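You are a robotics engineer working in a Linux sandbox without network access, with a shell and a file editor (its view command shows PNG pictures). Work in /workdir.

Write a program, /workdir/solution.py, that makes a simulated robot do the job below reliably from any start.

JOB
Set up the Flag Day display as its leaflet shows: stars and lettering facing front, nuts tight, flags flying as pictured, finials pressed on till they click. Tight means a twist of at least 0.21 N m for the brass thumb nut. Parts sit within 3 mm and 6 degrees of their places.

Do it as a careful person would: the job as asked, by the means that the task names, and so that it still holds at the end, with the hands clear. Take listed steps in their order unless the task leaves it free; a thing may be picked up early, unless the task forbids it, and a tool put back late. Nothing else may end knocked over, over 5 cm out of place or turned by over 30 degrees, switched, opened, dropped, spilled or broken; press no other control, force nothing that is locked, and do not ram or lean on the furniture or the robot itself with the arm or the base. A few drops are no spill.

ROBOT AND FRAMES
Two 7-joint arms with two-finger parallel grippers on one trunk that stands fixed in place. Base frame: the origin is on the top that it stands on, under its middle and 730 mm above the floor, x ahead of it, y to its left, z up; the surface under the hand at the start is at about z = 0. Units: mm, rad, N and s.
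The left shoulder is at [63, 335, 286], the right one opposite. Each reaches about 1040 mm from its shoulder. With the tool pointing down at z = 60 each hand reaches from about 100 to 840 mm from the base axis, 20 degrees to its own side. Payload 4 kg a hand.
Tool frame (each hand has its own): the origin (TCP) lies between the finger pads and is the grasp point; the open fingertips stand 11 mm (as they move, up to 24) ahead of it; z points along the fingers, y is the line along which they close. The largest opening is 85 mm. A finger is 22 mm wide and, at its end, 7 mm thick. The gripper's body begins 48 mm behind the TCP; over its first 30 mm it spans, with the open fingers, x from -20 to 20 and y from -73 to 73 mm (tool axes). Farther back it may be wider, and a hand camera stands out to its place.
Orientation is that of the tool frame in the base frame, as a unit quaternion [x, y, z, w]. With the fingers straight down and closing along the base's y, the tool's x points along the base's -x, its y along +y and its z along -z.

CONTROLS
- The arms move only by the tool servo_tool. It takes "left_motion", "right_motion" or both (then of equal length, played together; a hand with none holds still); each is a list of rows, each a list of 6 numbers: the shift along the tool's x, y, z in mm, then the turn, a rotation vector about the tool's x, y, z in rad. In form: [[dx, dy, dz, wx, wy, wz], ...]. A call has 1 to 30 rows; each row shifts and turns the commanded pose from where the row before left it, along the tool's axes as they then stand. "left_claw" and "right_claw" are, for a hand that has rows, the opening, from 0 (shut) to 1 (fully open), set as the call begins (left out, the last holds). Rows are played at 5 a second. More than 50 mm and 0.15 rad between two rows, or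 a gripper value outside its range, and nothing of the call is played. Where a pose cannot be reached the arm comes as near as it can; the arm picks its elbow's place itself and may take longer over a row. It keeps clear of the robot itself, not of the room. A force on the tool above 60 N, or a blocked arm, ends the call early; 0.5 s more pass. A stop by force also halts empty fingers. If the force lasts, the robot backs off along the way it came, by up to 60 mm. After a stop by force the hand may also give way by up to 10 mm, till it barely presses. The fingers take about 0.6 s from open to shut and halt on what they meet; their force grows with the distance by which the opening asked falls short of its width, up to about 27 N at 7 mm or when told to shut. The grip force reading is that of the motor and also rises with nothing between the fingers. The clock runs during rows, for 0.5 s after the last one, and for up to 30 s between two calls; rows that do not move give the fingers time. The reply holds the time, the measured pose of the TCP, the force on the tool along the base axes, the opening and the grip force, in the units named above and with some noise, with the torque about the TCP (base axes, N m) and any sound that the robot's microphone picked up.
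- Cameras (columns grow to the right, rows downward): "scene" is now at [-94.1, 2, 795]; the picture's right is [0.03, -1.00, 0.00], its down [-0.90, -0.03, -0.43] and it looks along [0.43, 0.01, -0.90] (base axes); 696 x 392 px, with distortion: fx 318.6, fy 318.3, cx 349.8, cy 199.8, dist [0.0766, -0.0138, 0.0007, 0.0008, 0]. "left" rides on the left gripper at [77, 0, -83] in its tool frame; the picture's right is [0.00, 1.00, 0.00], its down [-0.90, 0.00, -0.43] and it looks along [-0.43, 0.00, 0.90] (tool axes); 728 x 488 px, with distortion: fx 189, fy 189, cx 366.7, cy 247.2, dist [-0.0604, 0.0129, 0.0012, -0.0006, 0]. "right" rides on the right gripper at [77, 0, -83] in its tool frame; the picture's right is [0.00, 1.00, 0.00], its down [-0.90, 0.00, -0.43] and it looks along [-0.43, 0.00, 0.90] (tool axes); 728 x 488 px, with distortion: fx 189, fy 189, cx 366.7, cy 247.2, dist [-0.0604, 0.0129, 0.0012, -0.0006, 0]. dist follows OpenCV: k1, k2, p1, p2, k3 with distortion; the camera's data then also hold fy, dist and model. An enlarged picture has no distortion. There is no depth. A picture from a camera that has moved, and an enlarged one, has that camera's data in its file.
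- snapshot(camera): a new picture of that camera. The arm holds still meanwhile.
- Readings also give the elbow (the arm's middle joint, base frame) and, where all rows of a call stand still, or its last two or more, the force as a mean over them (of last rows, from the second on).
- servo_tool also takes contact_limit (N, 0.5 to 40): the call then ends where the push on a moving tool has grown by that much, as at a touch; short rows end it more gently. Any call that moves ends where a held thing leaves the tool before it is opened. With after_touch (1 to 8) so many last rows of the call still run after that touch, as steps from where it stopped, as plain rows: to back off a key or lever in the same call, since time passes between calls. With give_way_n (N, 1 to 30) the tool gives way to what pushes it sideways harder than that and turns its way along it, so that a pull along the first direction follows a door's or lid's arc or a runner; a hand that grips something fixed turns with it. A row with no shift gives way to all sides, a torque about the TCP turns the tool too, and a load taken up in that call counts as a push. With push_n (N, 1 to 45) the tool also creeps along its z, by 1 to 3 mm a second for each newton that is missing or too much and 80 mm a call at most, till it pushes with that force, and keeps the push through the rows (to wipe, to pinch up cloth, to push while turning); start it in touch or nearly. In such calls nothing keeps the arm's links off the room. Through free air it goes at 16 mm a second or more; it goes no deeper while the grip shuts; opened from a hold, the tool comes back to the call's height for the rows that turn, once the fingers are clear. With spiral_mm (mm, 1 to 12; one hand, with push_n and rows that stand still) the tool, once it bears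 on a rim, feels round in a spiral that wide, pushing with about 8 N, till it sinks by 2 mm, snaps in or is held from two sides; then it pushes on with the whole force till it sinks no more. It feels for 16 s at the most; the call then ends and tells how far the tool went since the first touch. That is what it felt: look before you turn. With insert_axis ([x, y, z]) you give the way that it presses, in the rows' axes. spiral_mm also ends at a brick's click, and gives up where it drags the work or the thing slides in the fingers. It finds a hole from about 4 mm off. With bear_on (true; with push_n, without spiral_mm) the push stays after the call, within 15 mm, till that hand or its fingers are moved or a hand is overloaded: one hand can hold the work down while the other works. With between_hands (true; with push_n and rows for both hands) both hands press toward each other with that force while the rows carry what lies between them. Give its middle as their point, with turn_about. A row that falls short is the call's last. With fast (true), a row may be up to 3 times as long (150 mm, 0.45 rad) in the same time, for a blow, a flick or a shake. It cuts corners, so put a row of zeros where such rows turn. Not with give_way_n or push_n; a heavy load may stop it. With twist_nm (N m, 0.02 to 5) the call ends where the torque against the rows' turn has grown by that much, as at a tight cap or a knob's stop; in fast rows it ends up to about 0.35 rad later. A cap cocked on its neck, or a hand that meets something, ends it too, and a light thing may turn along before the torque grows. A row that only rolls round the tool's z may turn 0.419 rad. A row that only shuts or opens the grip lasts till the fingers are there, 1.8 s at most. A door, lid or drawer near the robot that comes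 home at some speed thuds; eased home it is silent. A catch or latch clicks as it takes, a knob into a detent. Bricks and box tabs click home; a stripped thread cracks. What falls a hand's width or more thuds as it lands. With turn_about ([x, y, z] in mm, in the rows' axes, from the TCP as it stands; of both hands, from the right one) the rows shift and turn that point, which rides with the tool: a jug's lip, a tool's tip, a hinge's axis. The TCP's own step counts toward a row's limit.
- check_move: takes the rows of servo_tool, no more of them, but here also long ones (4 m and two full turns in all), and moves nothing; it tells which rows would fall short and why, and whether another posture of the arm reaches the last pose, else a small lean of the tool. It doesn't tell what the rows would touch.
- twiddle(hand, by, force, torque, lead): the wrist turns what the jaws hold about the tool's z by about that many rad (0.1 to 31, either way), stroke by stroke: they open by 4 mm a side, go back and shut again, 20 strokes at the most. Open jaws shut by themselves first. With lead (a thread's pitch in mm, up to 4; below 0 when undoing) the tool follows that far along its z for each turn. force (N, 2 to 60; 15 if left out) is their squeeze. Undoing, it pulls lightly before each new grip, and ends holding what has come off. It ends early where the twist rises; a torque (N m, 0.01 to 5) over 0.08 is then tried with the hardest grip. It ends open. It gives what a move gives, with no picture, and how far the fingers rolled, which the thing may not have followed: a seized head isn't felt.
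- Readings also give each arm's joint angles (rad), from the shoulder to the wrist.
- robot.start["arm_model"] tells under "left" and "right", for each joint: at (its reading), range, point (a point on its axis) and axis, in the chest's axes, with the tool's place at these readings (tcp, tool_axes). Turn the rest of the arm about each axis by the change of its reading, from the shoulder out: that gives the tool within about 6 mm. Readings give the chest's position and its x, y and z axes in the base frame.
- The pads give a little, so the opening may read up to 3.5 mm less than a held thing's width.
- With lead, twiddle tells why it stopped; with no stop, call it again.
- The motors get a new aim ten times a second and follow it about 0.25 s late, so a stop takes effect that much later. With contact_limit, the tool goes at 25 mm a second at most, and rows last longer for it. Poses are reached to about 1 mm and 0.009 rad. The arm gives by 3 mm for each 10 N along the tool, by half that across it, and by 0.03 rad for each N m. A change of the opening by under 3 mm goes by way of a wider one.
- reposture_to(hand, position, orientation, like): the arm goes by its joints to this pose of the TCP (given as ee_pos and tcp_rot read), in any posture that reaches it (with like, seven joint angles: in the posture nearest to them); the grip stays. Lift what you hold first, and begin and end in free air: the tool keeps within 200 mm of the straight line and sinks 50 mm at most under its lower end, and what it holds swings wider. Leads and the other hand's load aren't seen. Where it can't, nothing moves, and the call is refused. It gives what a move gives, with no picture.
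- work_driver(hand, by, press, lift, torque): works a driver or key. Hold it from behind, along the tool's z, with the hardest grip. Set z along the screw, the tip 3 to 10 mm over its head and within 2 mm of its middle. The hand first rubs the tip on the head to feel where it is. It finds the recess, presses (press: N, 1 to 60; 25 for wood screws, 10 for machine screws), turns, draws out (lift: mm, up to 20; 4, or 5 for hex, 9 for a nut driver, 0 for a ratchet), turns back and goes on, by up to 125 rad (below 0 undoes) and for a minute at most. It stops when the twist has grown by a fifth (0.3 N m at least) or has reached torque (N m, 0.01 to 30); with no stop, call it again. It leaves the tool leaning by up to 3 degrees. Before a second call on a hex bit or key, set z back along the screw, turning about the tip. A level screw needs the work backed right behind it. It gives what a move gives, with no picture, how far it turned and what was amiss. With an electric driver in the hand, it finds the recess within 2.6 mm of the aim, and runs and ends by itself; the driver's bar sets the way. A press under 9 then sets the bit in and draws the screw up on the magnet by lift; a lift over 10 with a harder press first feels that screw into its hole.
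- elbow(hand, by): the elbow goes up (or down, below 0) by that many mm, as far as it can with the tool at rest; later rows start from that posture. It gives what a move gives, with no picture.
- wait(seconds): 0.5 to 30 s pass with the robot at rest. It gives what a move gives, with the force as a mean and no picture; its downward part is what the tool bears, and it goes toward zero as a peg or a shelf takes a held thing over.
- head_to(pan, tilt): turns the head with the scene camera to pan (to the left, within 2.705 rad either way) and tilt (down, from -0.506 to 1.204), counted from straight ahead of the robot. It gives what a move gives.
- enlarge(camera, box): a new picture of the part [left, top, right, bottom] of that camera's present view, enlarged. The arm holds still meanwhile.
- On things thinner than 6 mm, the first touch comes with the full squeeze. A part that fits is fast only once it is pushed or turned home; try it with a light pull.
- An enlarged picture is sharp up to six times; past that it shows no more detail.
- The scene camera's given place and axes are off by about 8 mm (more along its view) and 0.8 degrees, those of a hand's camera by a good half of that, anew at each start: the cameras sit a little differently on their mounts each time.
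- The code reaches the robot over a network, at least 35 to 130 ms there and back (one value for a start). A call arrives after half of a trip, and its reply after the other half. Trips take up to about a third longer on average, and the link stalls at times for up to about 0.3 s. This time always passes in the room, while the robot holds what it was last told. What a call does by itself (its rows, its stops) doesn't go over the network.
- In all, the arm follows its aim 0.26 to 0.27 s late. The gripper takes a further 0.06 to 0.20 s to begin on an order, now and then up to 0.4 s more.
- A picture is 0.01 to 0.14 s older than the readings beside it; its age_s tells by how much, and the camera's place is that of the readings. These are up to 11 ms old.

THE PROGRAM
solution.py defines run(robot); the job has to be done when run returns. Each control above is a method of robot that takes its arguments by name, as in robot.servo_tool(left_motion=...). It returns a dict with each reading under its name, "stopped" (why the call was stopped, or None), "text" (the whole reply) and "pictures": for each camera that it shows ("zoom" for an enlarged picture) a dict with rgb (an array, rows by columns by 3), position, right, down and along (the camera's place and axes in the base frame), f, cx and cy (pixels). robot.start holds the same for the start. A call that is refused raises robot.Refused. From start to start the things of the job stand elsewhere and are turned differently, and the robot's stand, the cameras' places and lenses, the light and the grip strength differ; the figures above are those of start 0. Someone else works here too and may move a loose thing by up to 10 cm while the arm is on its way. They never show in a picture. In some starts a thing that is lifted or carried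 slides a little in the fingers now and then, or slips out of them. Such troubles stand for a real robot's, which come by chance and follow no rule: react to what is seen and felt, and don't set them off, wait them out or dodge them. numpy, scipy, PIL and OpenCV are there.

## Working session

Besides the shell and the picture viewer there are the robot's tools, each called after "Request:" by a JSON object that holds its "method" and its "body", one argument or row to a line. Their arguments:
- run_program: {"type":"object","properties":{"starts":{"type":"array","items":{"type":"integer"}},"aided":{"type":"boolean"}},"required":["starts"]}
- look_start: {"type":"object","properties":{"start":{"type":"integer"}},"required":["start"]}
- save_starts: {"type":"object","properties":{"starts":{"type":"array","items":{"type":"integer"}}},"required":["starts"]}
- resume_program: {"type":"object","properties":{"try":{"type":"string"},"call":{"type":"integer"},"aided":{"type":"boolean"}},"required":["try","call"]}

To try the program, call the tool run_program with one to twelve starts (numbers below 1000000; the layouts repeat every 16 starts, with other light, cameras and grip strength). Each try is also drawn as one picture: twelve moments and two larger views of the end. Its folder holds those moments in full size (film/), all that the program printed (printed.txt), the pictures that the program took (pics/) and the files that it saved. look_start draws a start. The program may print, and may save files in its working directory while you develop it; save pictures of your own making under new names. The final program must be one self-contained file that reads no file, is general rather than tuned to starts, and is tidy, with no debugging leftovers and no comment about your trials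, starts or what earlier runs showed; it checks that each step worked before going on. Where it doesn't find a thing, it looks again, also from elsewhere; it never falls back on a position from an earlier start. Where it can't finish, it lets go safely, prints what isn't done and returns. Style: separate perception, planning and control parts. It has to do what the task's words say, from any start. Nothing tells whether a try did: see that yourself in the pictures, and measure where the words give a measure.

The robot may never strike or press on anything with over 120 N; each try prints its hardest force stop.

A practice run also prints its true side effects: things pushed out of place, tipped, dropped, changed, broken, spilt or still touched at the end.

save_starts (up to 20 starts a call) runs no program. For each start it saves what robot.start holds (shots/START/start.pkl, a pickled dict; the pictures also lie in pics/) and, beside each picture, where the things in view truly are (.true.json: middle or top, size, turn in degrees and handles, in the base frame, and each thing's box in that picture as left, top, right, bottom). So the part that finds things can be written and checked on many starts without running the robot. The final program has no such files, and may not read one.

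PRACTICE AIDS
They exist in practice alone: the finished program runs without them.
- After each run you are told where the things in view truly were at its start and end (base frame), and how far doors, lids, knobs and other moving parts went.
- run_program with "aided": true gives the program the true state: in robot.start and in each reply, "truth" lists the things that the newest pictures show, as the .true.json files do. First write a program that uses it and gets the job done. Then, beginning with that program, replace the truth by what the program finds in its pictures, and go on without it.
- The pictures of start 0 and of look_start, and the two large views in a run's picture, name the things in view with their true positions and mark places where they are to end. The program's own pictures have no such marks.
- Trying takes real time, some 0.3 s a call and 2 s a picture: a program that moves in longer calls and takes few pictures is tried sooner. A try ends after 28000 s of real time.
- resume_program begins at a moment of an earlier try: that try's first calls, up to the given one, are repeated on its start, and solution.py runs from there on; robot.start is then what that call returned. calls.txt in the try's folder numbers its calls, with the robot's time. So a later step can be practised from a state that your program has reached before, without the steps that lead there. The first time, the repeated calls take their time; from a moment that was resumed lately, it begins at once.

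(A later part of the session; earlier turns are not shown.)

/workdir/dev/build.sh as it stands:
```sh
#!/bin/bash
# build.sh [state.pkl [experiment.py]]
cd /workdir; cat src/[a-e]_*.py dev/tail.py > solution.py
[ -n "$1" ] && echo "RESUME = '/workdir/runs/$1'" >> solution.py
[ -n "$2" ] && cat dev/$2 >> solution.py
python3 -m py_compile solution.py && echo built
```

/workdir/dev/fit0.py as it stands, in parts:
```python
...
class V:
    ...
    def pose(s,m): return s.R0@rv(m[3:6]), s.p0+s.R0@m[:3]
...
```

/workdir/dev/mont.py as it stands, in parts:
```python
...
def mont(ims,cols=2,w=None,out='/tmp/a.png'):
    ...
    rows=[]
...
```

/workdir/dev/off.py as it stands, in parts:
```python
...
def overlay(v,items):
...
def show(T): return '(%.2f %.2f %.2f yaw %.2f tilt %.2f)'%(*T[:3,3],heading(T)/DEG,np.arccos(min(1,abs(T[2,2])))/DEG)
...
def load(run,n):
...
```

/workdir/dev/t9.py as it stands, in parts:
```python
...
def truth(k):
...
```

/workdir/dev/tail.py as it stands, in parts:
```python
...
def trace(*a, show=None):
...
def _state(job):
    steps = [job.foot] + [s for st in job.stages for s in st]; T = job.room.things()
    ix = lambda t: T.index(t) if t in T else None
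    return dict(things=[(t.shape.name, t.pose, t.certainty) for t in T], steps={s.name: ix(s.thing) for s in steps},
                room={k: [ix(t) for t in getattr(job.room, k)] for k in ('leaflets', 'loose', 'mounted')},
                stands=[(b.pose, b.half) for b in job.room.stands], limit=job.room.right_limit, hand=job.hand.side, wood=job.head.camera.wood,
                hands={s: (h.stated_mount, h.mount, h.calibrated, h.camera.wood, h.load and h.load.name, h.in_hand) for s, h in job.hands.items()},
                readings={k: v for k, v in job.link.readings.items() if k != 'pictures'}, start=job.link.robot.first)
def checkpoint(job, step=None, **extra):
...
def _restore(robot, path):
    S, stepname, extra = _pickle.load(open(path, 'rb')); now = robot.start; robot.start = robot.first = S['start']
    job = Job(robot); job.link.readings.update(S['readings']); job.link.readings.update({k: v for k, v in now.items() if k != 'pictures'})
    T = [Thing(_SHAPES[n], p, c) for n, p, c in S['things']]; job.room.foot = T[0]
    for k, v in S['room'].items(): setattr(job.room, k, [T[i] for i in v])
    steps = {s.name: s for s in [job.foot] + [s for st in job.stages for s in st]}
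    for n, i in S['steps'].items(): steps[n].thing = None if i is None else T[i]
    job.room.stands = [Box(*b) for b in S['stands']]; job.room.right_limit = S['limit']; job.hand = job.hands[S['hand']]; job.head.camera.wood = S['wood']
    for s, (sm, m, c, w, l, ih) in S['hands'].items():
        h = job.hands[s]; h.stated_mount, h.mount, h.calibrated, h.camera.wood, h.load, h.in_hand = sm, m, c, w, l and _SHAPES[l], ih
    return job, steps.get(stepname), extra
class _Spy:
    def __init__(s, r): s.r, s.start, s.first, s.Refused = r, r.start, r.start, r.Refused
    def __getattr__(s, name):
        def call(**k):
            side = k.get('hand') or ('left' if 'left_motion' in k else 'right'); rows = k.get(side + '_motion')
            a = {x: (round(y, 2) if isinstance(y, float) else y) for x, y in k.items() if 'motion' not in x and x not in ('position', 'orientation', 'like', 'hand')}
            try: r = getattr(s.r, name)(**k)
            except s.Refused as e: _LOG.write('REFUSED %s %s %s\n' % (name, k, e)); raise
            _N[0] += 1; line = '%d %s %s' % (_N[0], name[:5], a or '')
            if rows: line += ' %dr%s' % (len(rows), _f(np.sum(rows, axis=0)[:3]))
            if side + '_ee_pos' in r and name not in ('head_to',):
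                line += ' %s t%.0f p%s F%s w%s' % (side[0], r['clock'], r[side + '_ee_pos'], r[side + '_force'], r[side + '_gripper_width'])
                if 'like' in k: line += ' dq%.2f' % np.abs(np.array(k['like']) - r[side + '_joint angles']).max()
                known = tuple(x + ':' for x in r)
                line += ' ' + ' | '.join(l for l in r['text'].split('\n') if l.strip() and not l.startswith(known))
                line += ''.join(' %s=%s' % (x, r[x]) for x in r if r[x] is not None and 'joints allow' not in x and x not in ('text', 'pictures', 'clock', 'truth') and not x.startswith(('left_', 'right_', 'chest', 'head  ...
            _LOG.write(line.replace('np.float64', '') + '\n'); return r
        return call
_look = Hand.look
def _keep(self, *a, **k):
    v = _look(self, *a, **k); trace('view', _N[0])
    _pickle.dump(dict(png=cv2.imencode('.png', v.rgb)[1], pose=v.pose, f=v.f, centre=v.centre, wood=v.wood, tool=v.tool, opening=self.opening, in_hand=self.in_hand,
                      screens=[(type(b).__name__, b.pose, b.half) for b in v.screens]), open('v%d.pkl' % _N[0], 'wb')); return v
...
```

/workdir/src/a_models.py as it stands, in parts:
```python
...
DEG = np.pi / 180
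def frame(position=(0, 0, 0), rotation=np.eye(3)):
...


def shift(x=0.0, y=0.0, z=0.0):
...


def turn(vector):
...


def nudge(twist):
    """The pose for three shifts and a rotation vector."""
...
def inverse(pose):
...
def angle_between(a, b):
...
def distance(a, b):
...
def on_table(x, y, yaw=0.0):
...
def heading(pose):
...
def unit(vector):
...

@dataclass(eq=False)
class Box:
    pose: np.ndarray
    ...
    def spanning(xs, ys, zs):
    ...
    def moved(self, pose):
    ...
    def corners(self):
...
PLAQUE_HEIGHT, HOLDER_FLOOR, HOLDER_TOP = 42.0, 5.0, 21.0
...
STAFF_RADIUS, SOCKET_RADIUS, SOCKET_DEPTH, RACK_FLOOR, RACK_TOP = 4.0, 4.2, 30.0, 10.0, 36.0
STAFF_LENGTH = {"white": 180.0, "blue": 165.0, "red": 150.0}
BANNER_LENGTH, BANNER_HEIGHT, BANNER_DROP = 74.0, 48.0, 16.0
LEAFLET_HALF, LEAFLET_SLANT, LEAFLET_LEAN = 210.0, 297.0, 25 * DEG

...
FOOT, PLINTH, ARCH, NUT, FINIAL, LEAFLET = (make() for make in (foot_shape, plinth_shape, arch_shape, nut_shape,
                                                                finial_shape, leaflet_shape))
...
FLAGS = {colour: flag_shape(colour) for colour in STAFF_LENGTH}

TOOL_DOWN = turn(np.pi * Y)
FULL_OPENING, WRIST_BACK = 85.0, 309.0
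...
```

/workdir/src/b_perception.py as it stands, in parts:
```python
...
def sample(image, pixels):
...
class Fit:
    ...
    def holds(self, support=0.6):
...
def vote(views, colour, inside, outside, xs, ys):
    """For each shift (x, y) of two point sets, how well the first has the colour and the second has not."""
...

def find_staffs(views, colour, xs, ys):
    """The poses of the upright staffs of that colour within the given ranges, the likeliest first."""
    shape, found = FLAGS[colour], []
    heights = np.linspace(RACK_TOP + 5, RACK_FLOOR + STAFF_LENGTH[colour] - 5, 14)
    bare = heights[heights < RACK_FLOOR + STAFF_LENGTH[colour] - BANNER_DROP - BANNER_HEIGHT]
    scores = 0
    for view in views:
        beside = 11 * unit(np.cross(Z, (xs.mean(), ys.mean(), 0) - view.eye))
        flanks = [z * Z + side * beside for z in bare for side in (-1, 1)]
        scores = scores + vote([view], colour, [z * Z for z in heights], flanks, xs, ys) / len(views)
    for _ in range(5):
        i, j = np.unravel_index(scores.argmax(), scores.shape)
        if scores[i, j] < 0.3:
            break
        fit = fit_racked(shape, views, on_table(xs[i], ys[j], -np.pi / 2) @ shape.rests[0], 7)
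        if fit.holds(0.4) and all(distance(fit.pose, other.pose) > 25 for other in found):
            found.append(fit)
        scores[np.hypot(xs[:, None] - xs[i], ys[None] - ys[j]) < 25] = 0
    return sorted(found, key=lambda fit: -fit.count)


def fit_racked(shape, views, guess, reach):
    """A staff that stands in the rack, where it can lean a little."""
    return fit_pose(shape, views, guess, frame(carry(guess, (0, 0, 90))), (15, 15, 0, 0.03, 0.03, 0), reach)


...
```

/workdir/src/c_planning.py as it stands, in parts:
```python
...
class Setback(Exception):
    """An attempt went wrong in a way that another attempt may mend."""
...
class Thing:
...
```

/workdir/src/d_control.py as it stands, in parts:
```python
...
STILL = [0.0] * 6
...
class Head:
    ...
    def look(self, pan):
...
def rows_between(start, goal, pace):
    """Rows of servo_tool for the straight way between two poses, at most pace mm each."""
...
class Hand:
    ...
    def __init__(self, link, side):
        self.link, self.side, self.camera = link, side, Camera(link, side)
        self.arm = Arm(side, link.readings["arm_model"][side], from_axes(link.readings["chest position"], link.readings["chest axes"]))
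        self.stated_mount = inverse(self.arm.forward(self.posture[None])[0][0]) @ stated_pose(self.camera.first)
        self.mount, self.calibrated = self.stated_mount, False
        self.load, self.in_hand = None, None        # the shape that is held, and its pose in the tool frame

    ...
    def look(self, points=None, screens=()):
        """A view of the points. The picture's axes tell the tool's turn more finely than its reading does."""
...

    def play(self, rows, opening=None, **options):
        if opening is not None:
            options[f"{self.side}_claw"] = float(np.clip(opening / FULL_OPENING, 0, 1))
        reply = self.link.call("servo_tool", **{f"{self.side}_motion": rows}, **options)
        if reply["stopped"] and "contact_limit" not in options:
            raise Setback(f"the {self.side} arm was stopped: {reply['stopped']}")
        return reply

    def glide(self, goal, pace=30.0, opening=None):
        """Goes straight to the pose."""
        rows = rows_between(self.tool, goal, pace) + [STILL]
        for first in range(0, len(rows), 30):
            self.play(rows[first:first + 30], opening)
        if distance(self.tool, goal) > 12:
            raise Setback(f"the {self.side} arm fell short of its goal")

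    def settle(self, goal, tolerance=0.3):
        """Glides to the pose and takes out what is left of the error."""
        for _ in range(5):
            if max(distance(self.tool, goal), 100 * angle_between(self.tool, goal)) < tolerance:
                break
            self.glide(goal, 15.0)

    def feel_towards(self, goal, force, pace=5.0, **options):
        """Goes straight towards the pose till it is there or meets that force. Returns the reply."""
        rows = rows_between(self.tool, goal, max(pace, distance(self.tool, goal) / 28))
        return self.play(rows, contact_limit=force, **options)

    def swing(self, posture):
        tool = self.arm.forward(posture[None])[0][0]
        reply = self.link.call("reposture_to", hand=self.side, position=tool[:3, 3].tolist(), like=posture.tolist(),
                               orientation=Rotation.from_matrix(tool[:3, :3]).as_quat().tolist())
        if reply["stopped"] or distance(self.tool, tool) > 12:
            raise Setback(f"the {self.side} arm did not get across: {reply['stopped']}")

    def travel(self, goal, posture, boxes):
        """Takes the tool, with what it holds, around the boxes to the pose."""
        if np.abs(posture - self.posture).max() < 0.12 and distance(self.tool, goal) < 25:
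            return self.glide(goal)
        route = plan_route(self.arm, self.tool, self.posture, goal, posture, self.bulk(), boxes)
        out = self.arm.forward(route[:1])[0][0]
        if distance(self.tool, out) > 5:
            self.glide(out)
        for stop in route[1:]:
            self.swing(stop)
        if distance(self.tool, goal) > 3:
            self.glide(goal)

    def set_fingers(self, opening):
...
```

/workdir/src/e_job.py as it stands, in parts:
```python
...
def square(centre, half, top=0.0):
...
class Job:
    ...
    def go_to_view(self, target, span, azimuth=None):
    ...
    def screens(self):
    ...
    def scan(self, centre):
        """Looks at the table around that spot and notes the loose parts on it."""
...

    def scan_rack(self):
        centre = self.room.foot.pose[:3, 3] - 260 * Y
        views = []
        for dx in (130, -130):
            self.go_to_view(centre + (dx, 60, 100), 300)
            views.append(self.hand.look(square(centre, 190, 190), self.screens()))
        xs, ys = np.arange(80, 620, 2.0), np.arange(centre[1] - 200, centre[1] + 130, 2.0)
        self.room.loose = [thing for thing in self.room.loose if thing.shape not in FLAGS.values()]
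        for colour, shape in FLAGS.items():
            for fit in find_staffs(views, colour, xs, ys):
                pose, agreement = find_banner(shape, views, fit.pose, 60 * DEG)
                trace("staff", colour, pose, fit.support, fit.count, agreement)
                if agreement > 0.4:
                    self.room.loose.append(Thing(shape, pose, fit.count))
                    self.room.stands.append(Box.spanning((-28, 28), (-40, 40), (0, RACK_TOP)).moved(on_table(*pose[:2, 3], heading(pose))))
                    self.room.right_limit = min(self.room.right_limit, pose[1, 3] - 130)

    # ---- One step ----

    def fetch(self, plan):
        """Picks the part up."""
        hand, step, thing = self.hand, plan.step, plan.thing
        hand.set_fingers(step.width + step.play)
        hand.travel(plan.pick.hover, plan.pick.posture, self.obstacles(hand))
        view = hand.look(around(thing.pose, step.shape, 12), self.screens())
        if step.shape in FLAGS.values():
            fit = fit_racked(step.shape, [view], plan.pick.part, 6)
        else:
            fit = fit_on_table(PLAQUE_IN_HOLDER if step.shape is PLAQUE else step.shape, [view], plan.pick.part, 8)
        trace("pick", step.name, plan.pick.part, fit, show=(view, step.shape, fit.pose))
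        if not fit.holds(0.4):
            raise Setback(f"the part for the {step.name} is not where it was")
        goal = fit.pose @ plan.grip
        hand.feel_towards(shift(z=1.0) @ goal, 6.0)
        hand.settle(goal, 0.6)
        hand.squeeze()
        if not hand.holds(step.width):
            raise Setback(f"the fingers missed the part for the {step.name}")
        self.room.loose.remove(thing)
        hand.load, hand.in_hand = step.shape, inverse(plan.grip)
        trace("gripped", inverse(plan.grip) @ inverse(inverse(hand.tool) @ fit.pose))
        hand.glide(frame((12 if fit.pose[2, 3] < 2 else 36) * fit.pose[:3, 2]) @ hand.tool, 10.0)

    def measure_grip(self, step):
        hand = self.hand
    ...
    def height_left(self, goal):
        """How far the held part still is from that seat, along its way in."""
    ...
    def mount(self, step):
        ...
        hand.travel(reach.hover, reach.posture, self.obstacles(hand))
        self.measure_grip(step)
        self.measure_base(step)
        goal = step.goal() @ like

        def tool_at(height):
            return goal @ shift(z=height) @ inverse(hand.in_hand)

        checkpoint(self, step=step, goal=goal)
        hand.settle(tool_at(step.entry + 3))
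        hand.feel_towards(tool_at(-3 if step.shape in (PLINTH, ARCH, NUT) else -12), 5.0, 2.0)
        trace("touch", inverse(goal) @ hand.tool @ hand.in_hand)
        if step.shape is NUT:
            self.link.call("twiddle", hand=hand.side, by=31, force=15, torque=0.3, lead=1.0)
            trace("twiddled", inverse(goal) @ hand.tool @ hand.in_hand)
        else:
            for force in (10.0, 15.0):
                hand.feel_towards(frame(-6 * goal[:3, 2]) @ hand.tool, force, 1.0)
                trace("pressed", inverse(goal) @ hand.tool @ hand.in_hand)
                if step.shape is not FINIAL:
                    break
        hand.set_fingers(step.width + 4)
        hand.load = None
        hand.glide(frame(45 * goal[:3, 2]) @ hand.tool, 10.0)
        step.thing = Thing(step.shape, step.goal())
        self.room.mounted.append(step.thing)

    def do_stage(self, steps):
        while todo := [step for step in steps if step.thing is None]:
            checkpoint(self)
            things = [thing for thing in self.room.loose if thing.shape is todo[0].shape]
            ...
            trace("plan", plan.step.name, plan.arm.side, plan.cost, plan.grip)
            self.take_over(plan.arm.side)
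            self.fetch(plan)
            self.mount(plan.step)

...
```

```bash
cd /workdir && grep -m1 "stopped=" runs/013_start0/log.txt; grep -E "^(2[5-9]|3[0-9]|4[0-9]|5[0-9]) repos" runs/013_start0/log.txt | cut -c1-100; python3 - <<'E'
import re,numpy as np
np.set_printoptions(precision=2,suppress=True,linewidth=200)
P=np.array([eval(m) for m in re.findall(r' p(\[.*?\])',open('runs/014_start0/log.txt').read())])
print(P[:54].T)
E
```

```text
44 servo {'contact_limit': 5.0} 21r[11.79, -0.35, 39.69] r t94 p[360.8, -64.3, 52.5] F[0.8, 0.2, 0.1] w58.0  stopped=stopped in row 15 (right hand): the force on the tool changed by as much as was asked; the commanded pose now lies on the row's line, as far along as the tool got right joints allow a turn about the tool's z of=[4.712, -3.491] stopped in row 15 (right hand)=the force on the tool changed by as much as was asked; the commanded pose now lies on the row's line, as far along as the tool got
26 repos  r t67 p[284.0, 148.3, 75.8] F[-0.4, -0.9, 0.5] w70.0 dq0.01 
35 repos  r t83 p[360.3, -66.4, 126.9] F[0.2, 0.0, -0.9] w58.0 dq0.03 
49 repos  r t106 p[234.6, 264.7, 126.5] F[0.0, -0.2, -0.4] w66.4 dq0.03 
[[ 346.8  346.7  346.8  346.7  346.8  346.8  348.2  348.2  348.2  348.1  348.1  348.1  348.2  347.5  347.6  347.4  347.4  347.4  347.4  346.3  346.4  346.4  347.5  347.4  347.4  347.4  348.5  349.5
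   349.5  349.5  349.4  349.4  349.4  349.5  348.5  347.2  346.5  346.9  346.8  347.2  347.2  347.   347.   347.1  347.1  347.1  347.1  347.1  348.3  348.3  348.2  348.2  348.2  347.9]
 [-123.5 -123.7 -123.7 -123.7 -123.7 -123.7 -122.8 -122.8 -121.7 -121.9 -121.9 -121.9 -120.7 -121.5 -122.3 -123.4 -123.3 -123.3 -123.3 -122.9 -123.  -123.  -123.3 -122.4 -122.5 -122.5 -123.5 -123.7
  -123.9 -123.8 -123.8 -123.8 -123.8 -123.6 -123.5 -123.2 -124.1 -123.7 -123.3 -123.7 -123.6 -123.6 -123.6 -123.5 -123.5 -123.5 -123.5 -123.5 -123.8 -122.6 -122.7 -122.7 -122.7 -123.8]
 [ 177.   177.   177.1  177.1  177.1  177.1  175.8  176.   177.2  177.1  177.1  177.1  177.1  177.3  177.2  177.2  177.3  177.2  177.2  177.2  177.2  177.2  177.3  177.1  177.   177.1  177.   177.2
   176.1  177.2  177.   177.   177.   177.9  178.1  177.9  178.   177.7  176.9  176.5  176.6  175.3  175.5  174.3  174.5  174.4  174.4  174.4  175.2  176.6  176.5  176.5  176.5  177.2]]
```

```bash
cd /workdir/dev && cat > t19.py <<'E'
from off import *
vs=[load('013_start0',n) for n in (22,24,16,18)]
mont([v.rgb for v in vs],2)
E
python3 t19.py; sed -n 1,40p t9.py | head -30
```

```text
from off import *
import json
NAMES={'cast iron foot':FOOT,'red plinth':PLINTH,'starred arch':ARCH,'brass thumb nut':NUT,'flag day plaque':PLAQUE,'gilt finial':FINIAL,'red-staffed tin flag':FLAGS['red'],'blue-staffed tin flag':FLAGS['blue'],'white-staffed tin flag':FLAGS['white']}
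def truth(k):
    out=[]
    for f in glob.glob(f'/workdir/shots/{k}/pics/*.true.json'):
        for t in json.load(open(f))['things']:
            if t['name'] in NAMES:
                sh=NAMES[t['name']]; T=on_table(*t['centre'][:2],t['yaw']*DEG)@sh.rests[0]@shift(-37*('flag' in sh.name))
                if not any(o.shape is sh and distance(o.pose,T)<3 for o in out): out.append(Thing(sh,T))
    return out
if __name__=='__main__':
  for k in range(16):
    s=pickle.load(open(f'/workdir/shots/{k}/start.pkl','rb')); th=truth(k)
    foot=[t for t in th if t.shape is FOOT]
    print(k,len(th),[show(t.pose) for t in foot],'L',np.round(s['left_ee_pos']),'R',np.round(s['right_ee_pos']),np.round(s['right_elbow']), s['left_joint angles'][6],s['right_joint angles'][6], s['head pan, tilt'])
    print('    flags',[(round(t.pose[0,3]),round(t.pose[1,3]),round(heading(t.pose)/DEG)) for t in th if 'flag' in t.shape.name])
```

View /tmp/a.png

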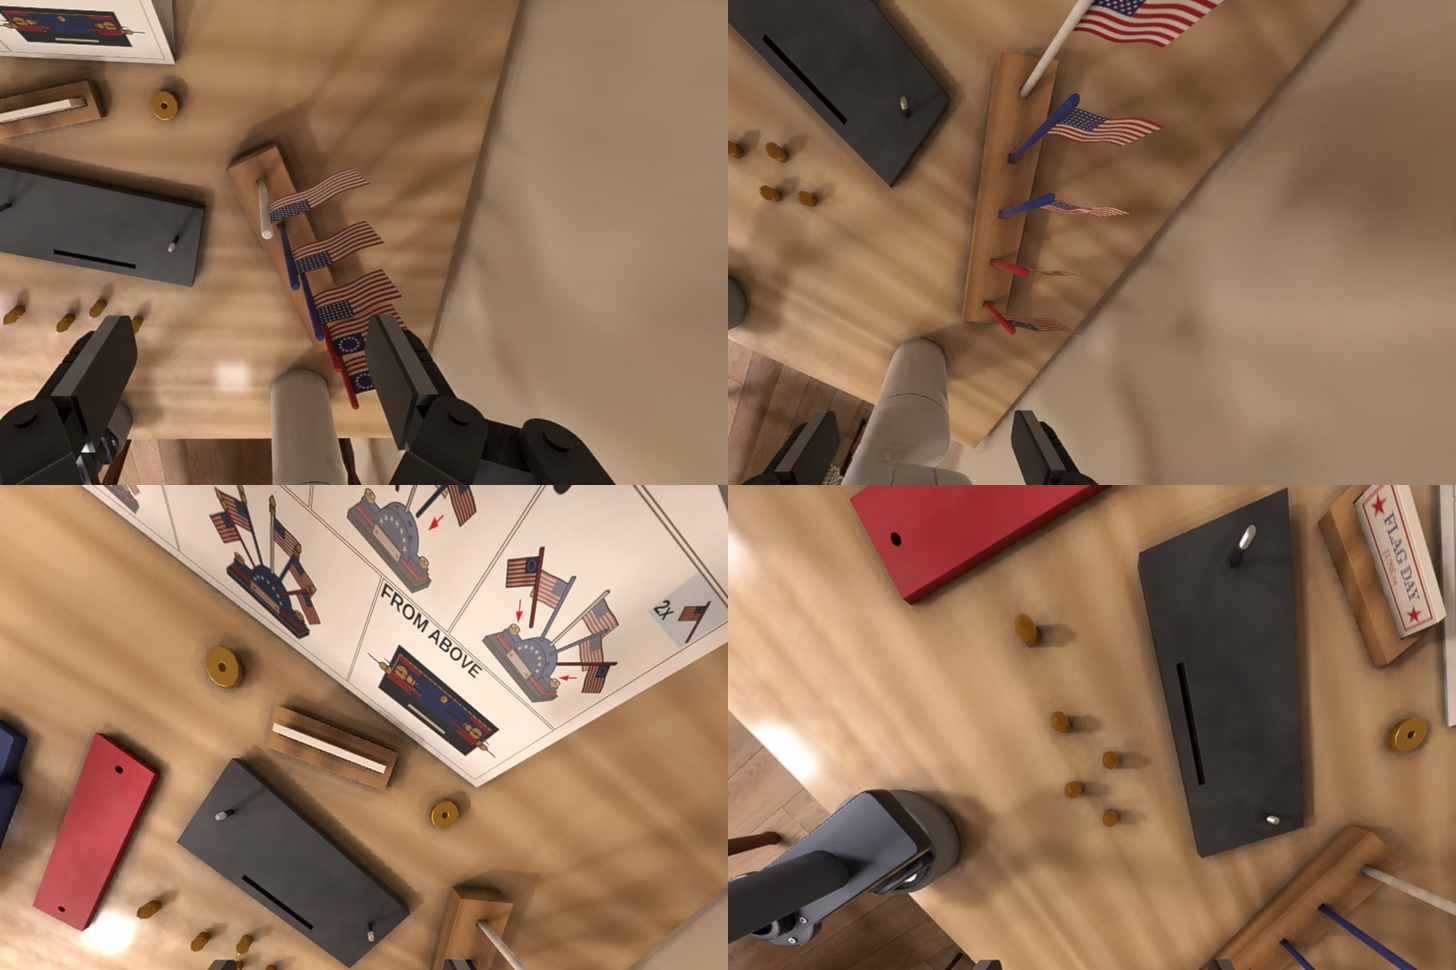

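```bash
cd /workdir/dev && cat > t20.py <<'E'
from t9 import *
for k in range(16):
    th=truth(k); foot=[t for t in th if t.shape is FOOT]
    fl=sorted([t for t in th if 'flag' in t.shape.name],key=lambda t:-t.pose[0,3])
    if not fl: print(k,'none'); continue
    B=inverse(fl[0].pose)
    f=foot[0].pose[:3,3] if foot else np.zeros(3)
    print(k,f[:2],' '.join('%s(%.0f,%.0f,%.0f)'%(t.shape.colour[0],*(B@t.pose)[:2,3],heading(t.pose)/DEG) for t in fl),'first',(fl[0].pose[:3,3]-f)[:2].round())
E
python3 t20.py
```

```text
0 [348. -69.] w(0,0,-66) b(0,-56,-66) b(1,-112,-66) r(0,-169,-66) r(1,-225,-66) first [  65. -204.]
1 [364. -44.] w(0,0,-82) b(-1,-56,-82) b(-1,-112,-82) r(-1,-168,-82) r(-1,-224,-82) first [ 127. -205.]
2 [348. -67.] w(0,0,-89) b(0,-56,-89) b(-1,-112,-89) r(-1,-168,-89) r(-1,-224,-89) first [  90. -228.]
3 [225.  39.] w(0,0,-106) b(0,-56,-106) b(1,-112,-106) r(1,-168,-106) r(1,-224,-106) first [ 142. -248.]
4 [346. -57.] w(0,0,-87) b(0,-56,-87) b(1,-112,-87) r(0,-167,-87) r(1,-223,-87) first [ 132. -211.]
5 [354. -58.] w(0,0,-92) b(-0,-56,-92) b(1,-112,-92) r(1,-168,-92) r(1,-224,-92) first [ 132. -234.]
6 [244.  21.] w(0,0,-77) b(-1,-56,-77) b(-0,-113,-77) r(0,-168,-77) r(0,-225,-77) first [ 113. -207.]
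7 [ 343. -369.] w(0,0,-82) b(0,-56,-82) b(0,-112,-82) r(1,-168,-82) r(1,-224,-82) first [  88. -230.]
8 [338. -44.] w(0,0,-74) b(-0,-56,-74) b(0,-112,-74) r(-0,-167,-74) r(-1,-223,-74) first [  64. -185.]
9 [365. -32.] w(0,0,-94) b(-1,-55,-94) b(-0,-111,-94) r(-1,-168,-94) r(-1,-224,-94) first [  68. -282.]
10 [357. -26.] w(0,0,-88) b(0,-56,-88) b(0,-112,-88) r(1,-168,-88) r(1,-224,-88) first [  89. -270.]
11 [317. -55.] w(0,0,-66) b(0,-56,-66) b(1,-112,-66) r(-0,-167,-66) r(-0,-224,-66) first [ 100. -224.]
12 [366. -32.] w(0,0,-90) b(0,-56,-90) b(-1,-112,-90) r(-2,-168,-90) r(-2,-224,-90) first [  40. -188.]
13 [ 344. -234.] w(0,0,-120) b(-1,-56,-120) b(-1,-112,-120) r(-2,-169,-120) r(-2,-224,-120) first [  68. -344.]
14 [289. -72.] w(0,0,-110) b(-1,-57,-110) b(-1,-112,-110) r(-0,-168,-110) r(-1,-224,-110) first [ 138. -316.]
15 [298. -33.] w(0,0,-69) b(-0,-57,-69) b(-0,-112,-69) r(-1,-168,-69) r(-2,-224,-69) first [ 134. -185.]
```

```bash
cd /workdir && python3 - <<'E'
import re
def sub(path, old, new):
    s=open(path).read(); assert old in s, (path, old[:60]); open(path,'w').write(s.replace(old,new))
def cut(path, start, end, new):
    s=open(path).read(); i=s.index(start); j=s.index(end,i) if end else len(s); open(path,'w').write(s[:i]+new+s[j:])
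A,B,C,D,E=[f'src/{n}.py' for n in ('a_models','b_perception','c_planning','d_control','e_job')]
sub(A,'''LEAFLET_HALF, LEAFLET_SLANT''','''RACK_PITCH, RACK_ORDER = 56.0, ("white", "blue", "blue", "red", "red")
LEAFLET_HALF, LEAFLET_SLANT''')
sub(A,'''@dataclass(eq=False)
class Shape:''','''def rack_slot(number):
    """Where a flag stands in the rack, whose origin is under the first flag and whose x is the way the banners fly."""
    return shift(0, -number * RACK_PITCH, RACK_FLOOR)


@dataclass(eq=False)
class Shape:''')
sub(A,'''TOOL_DOWN = turn''','''RACK = Box.spanning((-24, 24), (-4 * RACK_PITCH - 38, 38), (0, RACK_TOP))
HOLDER = Box.spanning((-62, 62), (-18, 18), (0, HOLDER_TOP))

TOOL_DOWN = turn''')
cut(B,'def find_staffs','def fit_racked','''def staff_votes(views, colour, xs, ys):
    """For each spot (x, y), how much it looks as if a staff of that colour stood there in the rack."""
    heights = np.linspace(RACK_TOP + 5, RACK_FLOOR + STAFF_LENGTH[colour] - 5, 14)
    bare = heights[heights < RACK_FLOOR + STAFF_LENGTH[colour] - BANNER_DROP - BANNER_HEIGHT]
    votes = 0
    for view in views:
        beside = 11 * unit(np.cross(Z, (xs.mean(), ys.mean(), 0) - view.eye))
        flanks = [z * Z + side * beside for z in bare for side in (-1, 1)]
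        votes = votes + vote([view], colour, [z * Z for z in heights], flanks, xs, ys) / len(views)
    return votes.astype(np.float32)


def find_rack(views, xs, ys, colours):
    """The pose of the rack, found by its staffs of the given colours, and the votes for a staff in each of its slots."""
    maps = {colour: staff_votes(views, colour, xs, ys) for colour in set(colours)}
    cells = np.stack(np.meshgrid(np.arange(len(ys)), np.arange(len(xs))), axis=-1)
    best = (0.0, None, None)
    for yaw in np.arange(-150, -30, 0.5) * DEG:
        offsets = [(turn(yaw * Z) @ rack_slot(k))[1::-1, 3] / (xs[1] - xs[0]) for k in range(len(RACK_ORDER))]
        votes = np.array([sample(maps[colour], cells + offset) if colour in maps else np.zeros(cells.shape[:2])
                          for colour, offset in zip(RACK_ORDER, offsets)])
        total = np.maximum(votes, 0).sum(axis=0)
        i, j = np.unravel_index(total.argmax(), total.shape)
        if total[i, j] > best[0]:
            best = (total[i, j], on_table(xs[i], ys[j], yaw), votes[:, i, j])
    return best[1:]


''')
E
cd dev; cat > t19.py <<'E'
from off import *
vs=[load('013_start0',n) for n in (22,24,16,18)]
xs, ys = np.arange(80, 620, 2.0), np.arange(-530,-200, 2.0)
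for vv in (vs[:2],vs[:1],vs[1:2]):
    t=time.time(); p,v=find_rack(vv,xs,ys,RACK_ORDER); print(show(p),v,time.time()-t)
p,v=find_rack(vs[:2],xs,ys,RACK_ORDER)
R=Shape('r','x',[RACK.corners()],[]); H=Shape('r','x',[HOLDER.corners()],[])
P=on_table(482,-39,-79*DEG)
mont([overlay(v,[(R,p),(H,P)]+[(FLAGS[c],p@rack_slot(k)) for k,c in enumerate(RACK_ORDER)]) for v in vs],2)
E
python3 t19.py
```

```text
(412.00 -274.00 0.00 yaw -66.00 tilt 0.00) [0.84 0.78 0.65 0.76 0.64] 1.3803012371063232
(400.00 -276.00 0.00 yaw -65.50 tilt 0.00) [0.66 0.7  0.61 0.58 0.39] 0.7933468818664551
(412.00 -272.00 0.00 yaw -65.50 tilt 0.00) [0.89 0.95 0.97 0.96 0.92] 0.8005163669586182
```

View /tmp/a.png

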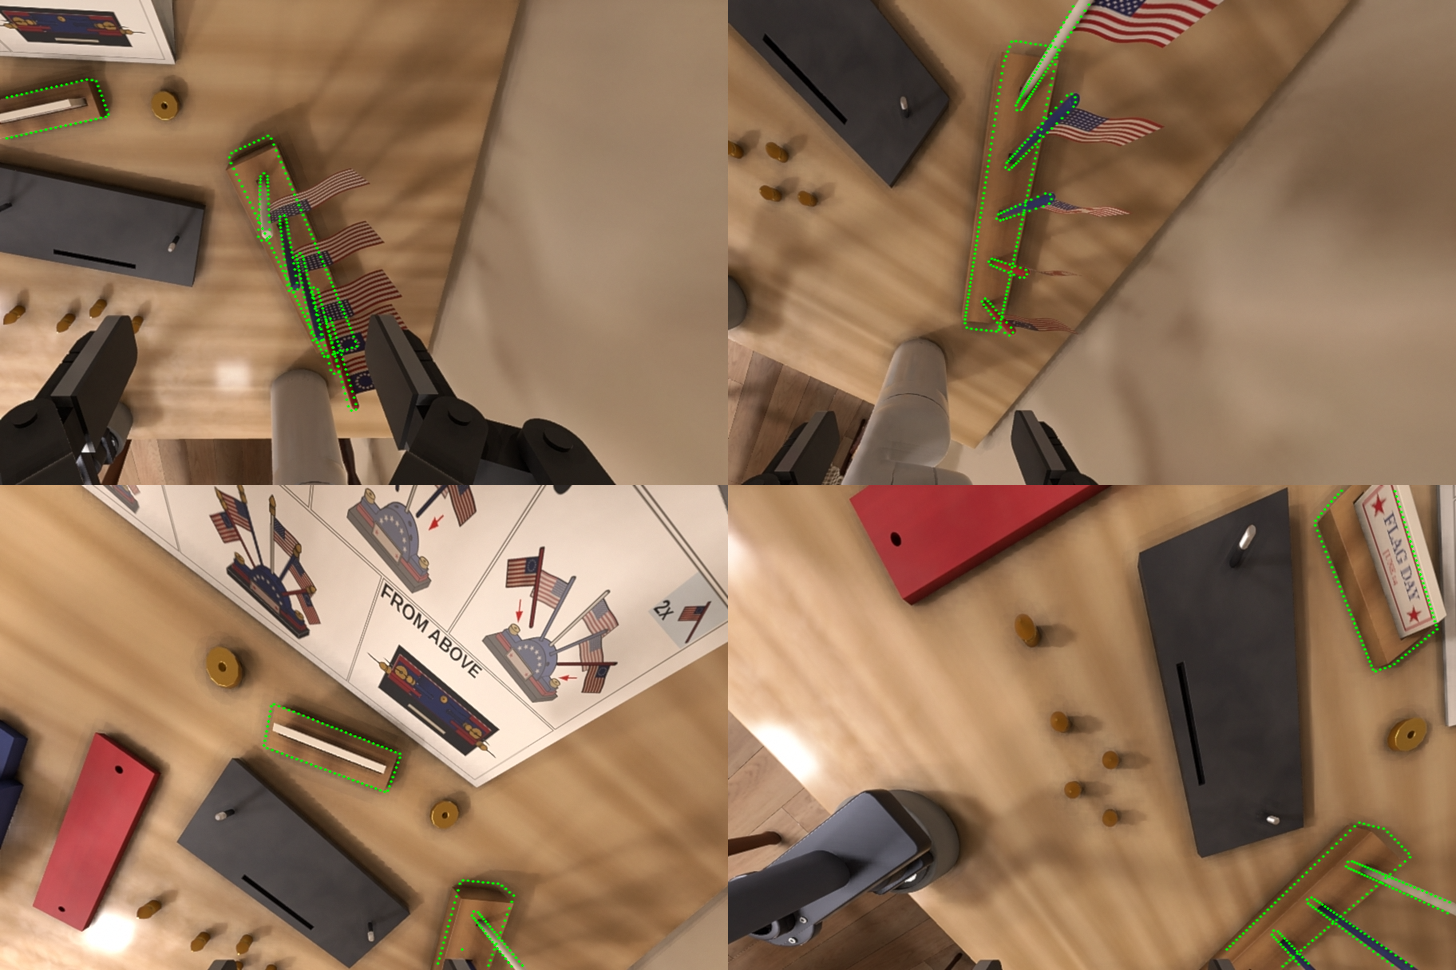

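```bash
cd /workdir && cat > dev/ed.py <<'E'
import os; os.chdir('/workdir')
def sub(path, old, new):
    s=open(path).read(); assert old in s, (path, old[:70]); open(path,'w').write(s.replace(old,new))
def cut(path, start, end, new):
    s=open(path).read(); i=s.index(start); j=s.index(end,i) if end else len(s); open(path,'w').write(s[:i]+new+s[j:])
A,B,C,D,J=[f'src/{n}.py' for n in ('a_models','b_perception','c_planning','d_control','e_job')]
TAIL='dev/tail.py'
E
cd dev; python3 - <<'E'
from ed import *
sub(A,"(-4 * RACK_PITCH - 38, 38)","(-4 * RACK_PITCH - 33, 33)")
sub(D,'''        self.load, self.in_hand = None, None ''','''        self.aim = self.tool                        # the commanded pose, which rows are counted from
        self.load, self.in_hand = None, None ''')
cut(D,'    def play(self','    def swing(self','''    def play(self, rows, opening=None, **options):
        """Plays rows and keeps track of the commanded pose. Returns the reply."""
        if opening is not None:
            options[f"{self.side}_claw"] = float(np.clip(opening / FULL_OPENING, 0, 1))
        reply = self.link.call("servo_tool", **{f"{self.side}_motion": rows}, **options)
        line = [self.aim]
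        for row in rows:
            line += [line[-1] @ nudge(np.multiply(row, share)) for share in np.linspace(0.1, 1, 10)]
        if "push_n" in options or "give_way_n" in options:
            self.aim = self.tool
        elif reply["stopped"]:
            self.aim = min(line, key=lambda pose: distance(pose, self.tool) + 100 * angle_between(pose, self.tool))
        else:
            self.aim = line[-1]
        if reply["stopped"] and not options.keys() & {"contact_limit", "push_n", "twist_nm"}:
            raise Setback(f"the {self.side} arm was stopped: {reply['stopped']}")
        return reply

    def glide(self, goal, pace=30.0, opening=None):
        """Goes straight to the pose."""
        rows = rows_between(self.aim, goal, pace) + [STILL]
        for first in range(0, len(rows), 30):
            self.play(rows[first:first + 30], opening)
        if distance(self.tool, goal) > 12:
            raise Setback(f"the {self.side} arm fell short of its goal")

    def feel_towards(self, goal, force, pace=5.0, **options):
        """Goes straight towards the pose till it is there or meets that force. Returns the reply."""
        rows = rows_between(self.aim, goal, max(pace, distance(self.aim, goal) / 28))
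        return self.play(rows + [STILL], contact_limit=force, **options)

''')
sub(D,'''        if reply["stopped"] or distance(self.tool, tool) > 12:
''','''        self.aim = tool
        if reply["stopped"] or distance(self.tool, tool) > 12:
            self.aim = self.tool
''')
sub(D,"if distance(self.tool, goal) > 3:\n            self.glide(goal)","if distance(self.aim, goal) > 2:\n            self.glide(goal)")
cut(J,'    def scan_rack','    # ---- One step','''    def scan_rack(self):
        centre = self.room.foot.pose[:3, 3] - 270 * Y
        views = []
        for dx in (90, -90):
            self.go_to_view(centre + (dx, 110, 100), 300, -90 * DEG)
            views.append(self.hand.look(square(centre, 190, 190), self.screens()))
        rack, votes = find_rack(views, np.arange(60, 620, 2.0), np.arange(centre[1] - 220, centre[1] + 150, 2.0), RACK_ORDER)
        trace("rack", rack, votes)
        self.room.loose = [thing for thing in self.room.loose if thing.shape not in FLAGS.values()]
        self.room.loose += [Thing(FLAGS[colour], rack @ rack_slot(k)) for k, colour in enumerate(RACK_ORDER) if votes[k] > 0.3]
        self.room.stands.append(RACK.moved(rack))
        self.room.right_limit = min(self.room.right_limit, RACK.moved(rack).corners()[:, 1].min() - 105)

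''')
sub(J,'''        if not fit.holds(0.4):
            raise Setback(f"the part for the {step.name} is not where it was")
        goal = fit.pose @ plan.grip
        hand.feel_towards(shift(z=1.0) @ goal, 6.0)
        hand.settle(goal, 0.6)
''','''        if not fit.holds(0.7) or distance(fit.pose, thing.pose) > 8:
            self.room.loose.remove(thing)
            self.scan(thing.pose[:3, 3])
            return False
        goal = fit.pose @ plan.grip
        hand.feel_towards(goal, 6.0)
''')
sub(J,'''@ hand.tool, 10.0)

    def measure_grip''','''@ hand.aim, 10.0)
        return True

    def measure_grip''')
sub(J,'''            self.fetch(plan)
            self.mount(plan.step)''','''            if self.fetch(plan):
                self.mount(plan.step)''')
cut(J,'        checkpoint(self, step=step, goal=goal)','        step.thing = Thing(','''        checkpoint(self, step=step, goal=goal)
        hand.glide(tool_at(step.entry + 3), 10.0)
        hand.feel_towards(tool_at(-3 if step.shape in (PLINTH, ARCH, NUT) else -12), 5.0, 2.0)
        trace("touch", inverse(goal) @ hand.tool @ hand.in_hand)
        if self.height_left(goal) > 2:
            raise Setback("stuck")
        hand.set_fingers(step.width + 4)
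        hand.load = None
        hand.glide(frame(55 * goal[:3, 2]) @ hand.aim, 10.0)
''')
sub(TAIL,"h.load and h.load.name, h.in_hand) for","h.load and h.load.name, h.in_hand, h.aim) for")
sub(TAIL,"(sm, m, c, w, l, ih) in","(sm, m, c, w, l, ih, aim) in")
sub(TAIL,"h = job.hands[s];","h = job.hands[s]; h.aim = aim;")
sub(TAIL,"'joints allow' not in x and","'joints allow' not in x and not x.startswith('stopped in') and")
sub(TAIL,"_LOG.write(line.replace('np.float64', '') + '\\n')","_LOG.write(_short(line) + '\\n')")
sub(TAIL,"class _Spy:",'''def _short(l):
    for a, b in (('np.float64', ''), (" hand): the force on the tool changed by as much as was asked; the commanded pose now lies on the row's line, as far along as the tool got", ') TOUCH'), ('stopped=stopped in ', ''), ("'camera': ", ''), ("'contact_limit'", 'lim'), ("'right_claw'", 'claw'), ("'left_claw'", 'claw'), (', ', ' '), ('[0.0 0.0 0.0]', '0')): l = l.replace(a, b)
    return l
class _Spy:''')
sub(TAIL,"; trace('view', _N[0])","")
E
cd ..; dev/build.sh; cat > dev/log.sh <<'E'
#!/bin/bash
# log.sh [from-line-pattern] : shows the newest run's log
d=$(ls -d /workdir/runs/* | tail -1); echo $d
if [ -n "$1" ]; then sed -n "/$1/,\$p" $d/log.txt; else cat $d/log.txt; fi | grep -vE '^[0-9]+ (enlar|snaps|head_)' | cut -c1-${2:-300}
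E
chmod +x dev/log.sh
```

```text
built
```

Request:
{"method": "run_program", "body": {
  "starts": [0]
}}

```text
start 0: the program ran to its end; ended at 153 s after 73 calls; force stops 0; side effects: fan nut1 is still touched; picture: runs/015_start0/film.png
truly, at the start (base frame, mm): cast iron foot middle [348.0, -69.0, 27.0], turned -102.0 degrees; red plinth middle [265.0, 150.0, 6.0], turned -8.0 degrees; starred arch middle [235.0, 265.0, 32.0], turned 169.0 degrees; red-staffed tin flag middle [223.0, -399.0, 84.0], turned -66.0 degrees; blue-staffed tin flag middle [326.0, -353.0, 91.0], turned -66.0 degrees; white-staffed tin flag middle [428.0, -307.0, 99.0], turned -66.0 degrees; blue-staffed tin flag middle [377.0, -330.0, 91.0], turned -66.0 degrees; red-staffed tin flag middle [274.0, -376.0, 84.0], turned -66.0 degrees; flag day plaque middle [482.0, -39.0, 26.0], turned -79.0 degrees; gilt finial middle [220.0, 73.0, 17.0], turned -150.0 degrees; gilt finial middle [184.0, -49.0, 17.0], turned 157.0 degrees; gilt finial middle [206.0, 6.0, 17.0], turned 161.0 degrees; gilt finial middle [202.0, -91.0, 17.0], turned 179.0 degrees; gilt finial middle [230.0, -45.0, 17.0], turned -150.0 degrees; brass thumb nut middle [490.0, 74.0, 7.0], turned -176.0 degrees; brass thumb nut middle [487.0, -169.0, 7.0], turned -169.0 degrees
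truly, at the end (base frame, mm): cast iron foot middle [348.0, -69.0, 27.0], turned -102.0 degrees; red plinth middle [359.0, -71.0, 24.0], turned 78.0 degrees; starred arch middle [359.0, -71.0, 62.0], turned -102.0 degrees; red-staffed tin flag middle [223.0, -399.0, 84.0], turned -66.0 degrees; blue-staffed tin flag middle [326.0, -353.0, 91.0], turned -66.0 degrees; white-staffed tin flag middle [428.0, -307.0, 99.0], turned -66.0 degrees; blue-staffed tin flag middle [377.0, -330.0, 91.0], turned -66.0 degrees; red-staffed tin flag middle [274.0, -376.0, 84.0], turned -66.0 degrees; flag day plaque middle [482.0, -39.0, 26.0], turned -79.0 degrees; gilt finial middle [220.0, 73.0, 17.0], turned -150.0 degrees; gilt finial middle [184.0, -49.0, 17.0], turned 157.0 degrees; gilt finial middle [206.0, 6.0, 17.0], turned 161.0 degrees; gilt finial middle [202.0, -91.0, 17.0], turned 179.0 degrees; gilt finial middle [230.0, -45.0, 17.0], turned -150.0 degrees; brass thumb nut middle [380.0, 23.0, 61.0], turned 179.0 degrees; brass thumb nut middle [487.0, -169.0, 7.0], turned -169.0 degrees
Not done: stuck
```

```bash
cd /workdir && dev/log.sh rack
```

```text
/workdir/runs/015_start0
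* rack <412.00 -272.52 0.00 | 0.00 0.00 -65.50> [1.0, 0.8899999856948853, 0.9200000166893005, 0.9700000286102295, 0.8100000023841858]
* foot <347.55 -68.52 -0.00 | 0.00 0.00 -102.40> 0.00
* leaflet <540.00 24.00 0.00 | 0.00 0.00 -93.00> 0.00
* finial <220.41 72.97 0.00 | 0.00 0.00 0.00> 29
* finial <206.54 5.54 0.00 | 0.00 0.00 0.00> 29
* nut <487.06 -168.58 0.00 | 0.00 0.00 -4.58> 23
* finial <230.10 -44.52 0.00 | 0.00 0.00 0.00> 40
* finial <183.90 -48.42 0.00 | 0.00 0.00 0.00> 33
* finial <201.54 -90.97 0.00 | 0.00 0.00 0.00> 33
* plaque <480.34 -37.46 5.00 | 0.00 0.00 -83.83> 46
* plinth <264.63 150.86 0.00 | 0.00 0.00 171.55> 106
* arch <234.68 265.16 -0.00 | 0.00 0.00 168.88> 106
* nut <490.28 74.87 0.00 | 0.00 0.00 20.38> 19
* white flag <412.00 -272.52 10.00 | 0.00 0.00 -65.50> 0.00
* blue flag <361.04 -295.74 10.00 | 0.00 0.00 -65.50> 0.00
* blue flag <310.08 -318.96 10.00 | 0.00 0.00 -65.50> 0.00
* red flag <259.13 -342.19 10.00 | 0.00 0.00 -65.50> 0.00
* red flag <208.17 -365.41 10.00 | 0.00 0.00 -65.50> 0.00
# checkpoint 24
* plan plinth right 0.34 <-4.97 0.00 22.88 | 180.00 15.00 180.00>
25 servo {claw: 0.82} 2r0 r t63 p[257.2 -283.1 316.7] F[0.6 0.6 0.2] w69.9 
26 repos  r t71 p[283.6 148.3 75.7] F[0.2 -0.4 -0.5] w69.9 dq0.01 
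* pick plinth <264.63 150.86 0.00 | 0.00 0.00 171.55> fit[sup 0.84 n 179 v [-0.42 -0.68  0.  ] mr [0.  0.  2.2] sd [0.05 0.06 0.  ]] @o001
28 servo {lim: 6.0} 13r[-0.32 0.67 55.08] r t74 p[268.1 148.9 23.4] F[0.4 -1.0 1.7] w69.9 
29 servo {claw: 0.0} 3r0 r t76 p[268.3 149.3 23.5] F[0.9 0.6 -0.2] w58.1 
* gripped <-0.93 0.28 -0.40 | 0.06 0.24 -0.12>
30 servo  3r[-3.11 0.0 -11.59] r t78 p[269.4 148.9 35.4] F[-0.7 -0.4 -1.2] w58.1 
31 servo  4r[-15.27 0.49 -58.56] r t80 p[269.6 147.3 94.5] F[0.4 0.6 -0.7] w58.1 
32 repos  r t85 p[360.8 -66.3 126.9] F[1.1 -0.2 -0.4] w58.1 dq0.03 
33 servo  2r[7.76 0.02 28.98] r t86 p[361.9 -67.6 93.4] F[0.3 0.7 -0.9] w58.1 
* in hand fit[sup 0.97 n 213 v [1.38 0.28 0.79] mr [-1.3 -1.6  0.2] sd [0.04 0.08 0.13]] @o002
* base fit[sup 0.97 n 64 v [0.12 0.28 0.  ] mr [0.  0.  0.7] sd [0.11 0.12 0.  ]] @o003
# checkpoint 35
36 servo  3r[2.88 0.02 15.66] r t87 p[361.3 -68.5 79.8] F[-0.7 0.9 -0.4] w58.1 
37 servo {lim: 5.0} 23r[10.88 0.05 40.88] r t92 p[360.1 -67.3 41.6] F[0.1 -0.2 1.7] w58.1  row 22 (right) TOUCH
* touch <-0.15 -0.04 -0.10 | -0.01 -0.06 -0.08>
38 servo {claw: 0.73} 2r0 r t93 p[360.0 -67.3 41.6] F[-0.5 0.0 0.8] w62.2 
39 servo  7r[-14.15 -0.07 -53.15] r t95 p[359.7 -69.2 97.6] F[-0.5 0.0 0.6] w62.2 
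# checkpoint 39
* plan arch right 0.06 <-0.00 0.00 42.00 | 180.00 0.00 180.00>
40 servo {claw: 0.78} 2r0 r t97 p[359.7 -69.2 97.4] F[0.5 -0.6 -0.2] w66.2 
41 repos  r t103 p[234.8 265.0 126.6] F[0.5 0.1 0.7] w66.2 dq0.03 
42 servo  2r[-0.04 -0.04 30.0] r t104 p[235.3 264.8 97.9] F[-0.2 0.5 -0.4] w66.2 
* pick arch <234.68 265.16 -0.00 | 0.00 0.00 168.88> fit[sup 1.00 n 197 v [ 0.4 -0.6  0. ] mr [ 0.   0.  -0.3] sd [0.05 0.04 0.  ]] @o004
44 servo {lim: 6.0} 13r[0.51 0.51 55.0] r t108 p[235.7 265.0 41.5] F[-0.6 0.7 -0.8] w66.2 
45 servo {claw: 0.0} 3r0 r t110 p[235.7 265.1 41.5] F[0.6 -0.8 0.8] w54.0 
* gripped <0.50 -0.65 0.50 | -0.22 0.14 -0.00>
46 servo  3r[0.0 0.0 -12.0] r t111 p[235.6 265.2 54.7] F[-0.1 -0.9 -1.7] w54.0 
47 servo  4r[30.35 -45.2 -27.56] r t113 p[273.8 304.1 81.2] F[-0.5 -0.3 -2.2] w54.0 
48 repos  r t119 p[359.5 -71.2 145.4] F[-0.3 -0.6 -1.2] w54.0 dq0.05 
49 servo  2r[-0.01 0.03 30.0] r t120 p[358.8 -71.5 117.3] F[-0.1 0.0 -1.7] w54.0 
* in hand fit[sup 0.98 n 131 v [-0.69  0.52 -1.27] mr [ 4.  -9.9 -2.2] sd [0.07 0.12 0.16]] @o005
* base fit[sup 0.80 n 60 v [0.17 0.06 0.  ] mr [ 0.   0.  -1.5] sd [0.07 0.16 0.  ]] @o006
# checkpoint 51
52 servo  3r[0.35 -0.51 18.27] r t122 p[358.2 -71.1 98.9] F[0.1 0.3 -2.3] w54.0 
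53 servo {lim: 5.0} 17r[-0.3 -0.12 30.3] r t126 p[358.6 -70.6 71.9] F[0.7 0.1 -3.2] w54.0  row 17 (right) TOUCH
* touch <0.09 -0.51 1.47 | 0.06 -0.21 0.23>
54 servo {claw: 0.68} 2r0 r t127 p[358.6 -70.6 71.9] F[-0.1 -0.3 -0.1] w58.4 
55 servo  7r[0.54 0.22 -55.0] r t129 p[358.3 -71.0 127.7] F[-0.5 0.3 -0.7] w58.4 
# checkpoint 55
* plan left nut right 0.08 <-0.00 0.00 26.80 | 180.00 0.00 180.00>
56 servo {claw: 0.46} 2r0 r t131 p[358.2 -71.0 127.6] F[0.2 1.2 0.2] w39.7 
57 servo  4r[0.11 -0.62 -60.62] r t132 p[358.7 -69.5 187.8] F[-0.1 0.3 0.6] w39.7 
58 repos  r t134 p[487.3 -169.2 81.6] F[-0.6 0.2 -0.7] w39.7 dq0.01 
* pick left nut <487.06 -168.58 0.00 | 0.00 0.00 -124.58> fit[sup 0.63 n 71 v [ 0.25 -1.29  0.  ] mr [0.  0.  0.2] sd [0.04 0.05 0.  ]] @o007
60 repos  r t137 p[439.2 -195.7 247.6] F[-0.8 -0.6 -1.3] w39.7 dq0.01 
# checkpoint 61
* plan left nut right 0.07 <-0.00 0.00 26.80 | 180.00 0.00 180.00>
62 repos  r t140 p[489.2 75.3 82.0] F[-0.8 0.6 0.9] w39.7 dq0.02 
* pick left nut <490.10 74.98 0.00 | 0.00 0.00 -118.51> fit[sup 0.75 n 83 v [ 0.35 -1.01  0.  ] mr [   0.     0.  -150.2] sd [0.05 0.05 0.  ]] @o008
64 servo {lim: 6.0} 13r[-0.67 0.86 55.0] r t144 p[491.2 72.7 26.2] F[0.8 -0.5 -0.3] w39.7 
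65 servo {claw: 0.0} 3r0 r t145 p[491.2 72.8 26.4] F[0.3 0.2 1.3] w28.2 
* gripped <-0.48 1.30 0.40 | -0.10 -0.05 0.06>
66 servo  3r[0.0 0.0 -12.0] r t146 p[490.0 72.8 37.9] F[0.7 0.1 -0.4] w28.2 
67 servo  2r[-1.2 0.33 -29.1] r t148 p[491.4 70.8 67.2] F[0.4 0.4 -0.4] w28.2 
68 repos  r t150 p[380.3 23.9 131.0] F[-0.1 -0.2 -0.2] w28.2 dq0.01 
69 servo  2r[0.0 -0.0 30.0] r t150 p[381.2 23.0 98.1] F[0.1 0.1 -0.6] w28.2 
* in hand fit[sup 0.86 n 135 v [ 1.88  0.55 -2.75] mr [-4.7 -8.8  2.1] sd [0.19 0.04 0.28]] @o009
* base fit[sup 0.97 n 107 v [ 0.25 -0.38  0.  ] mr [ 0.   0.  -0.9] sd [0.07 0.13 0.  ]] @o010
# checkpoint 71
72 servo  3r[-2.41 -0.59 19.76] r t152 p[379.7 21.8 80.5] F[-0.4 1.4 -0.7] w28.2 
73 servo {lim: 5.0} 10r[-0.14 0.08 16.3] r t153 p[379.6 21.9 79.6] F[-0.4 -0.4 0.1] w28.2  row 3 (right) TOUCH
* touch <0.05 1.45 11.86 | 0.14 0.05 0.03>
END real 191 s
```

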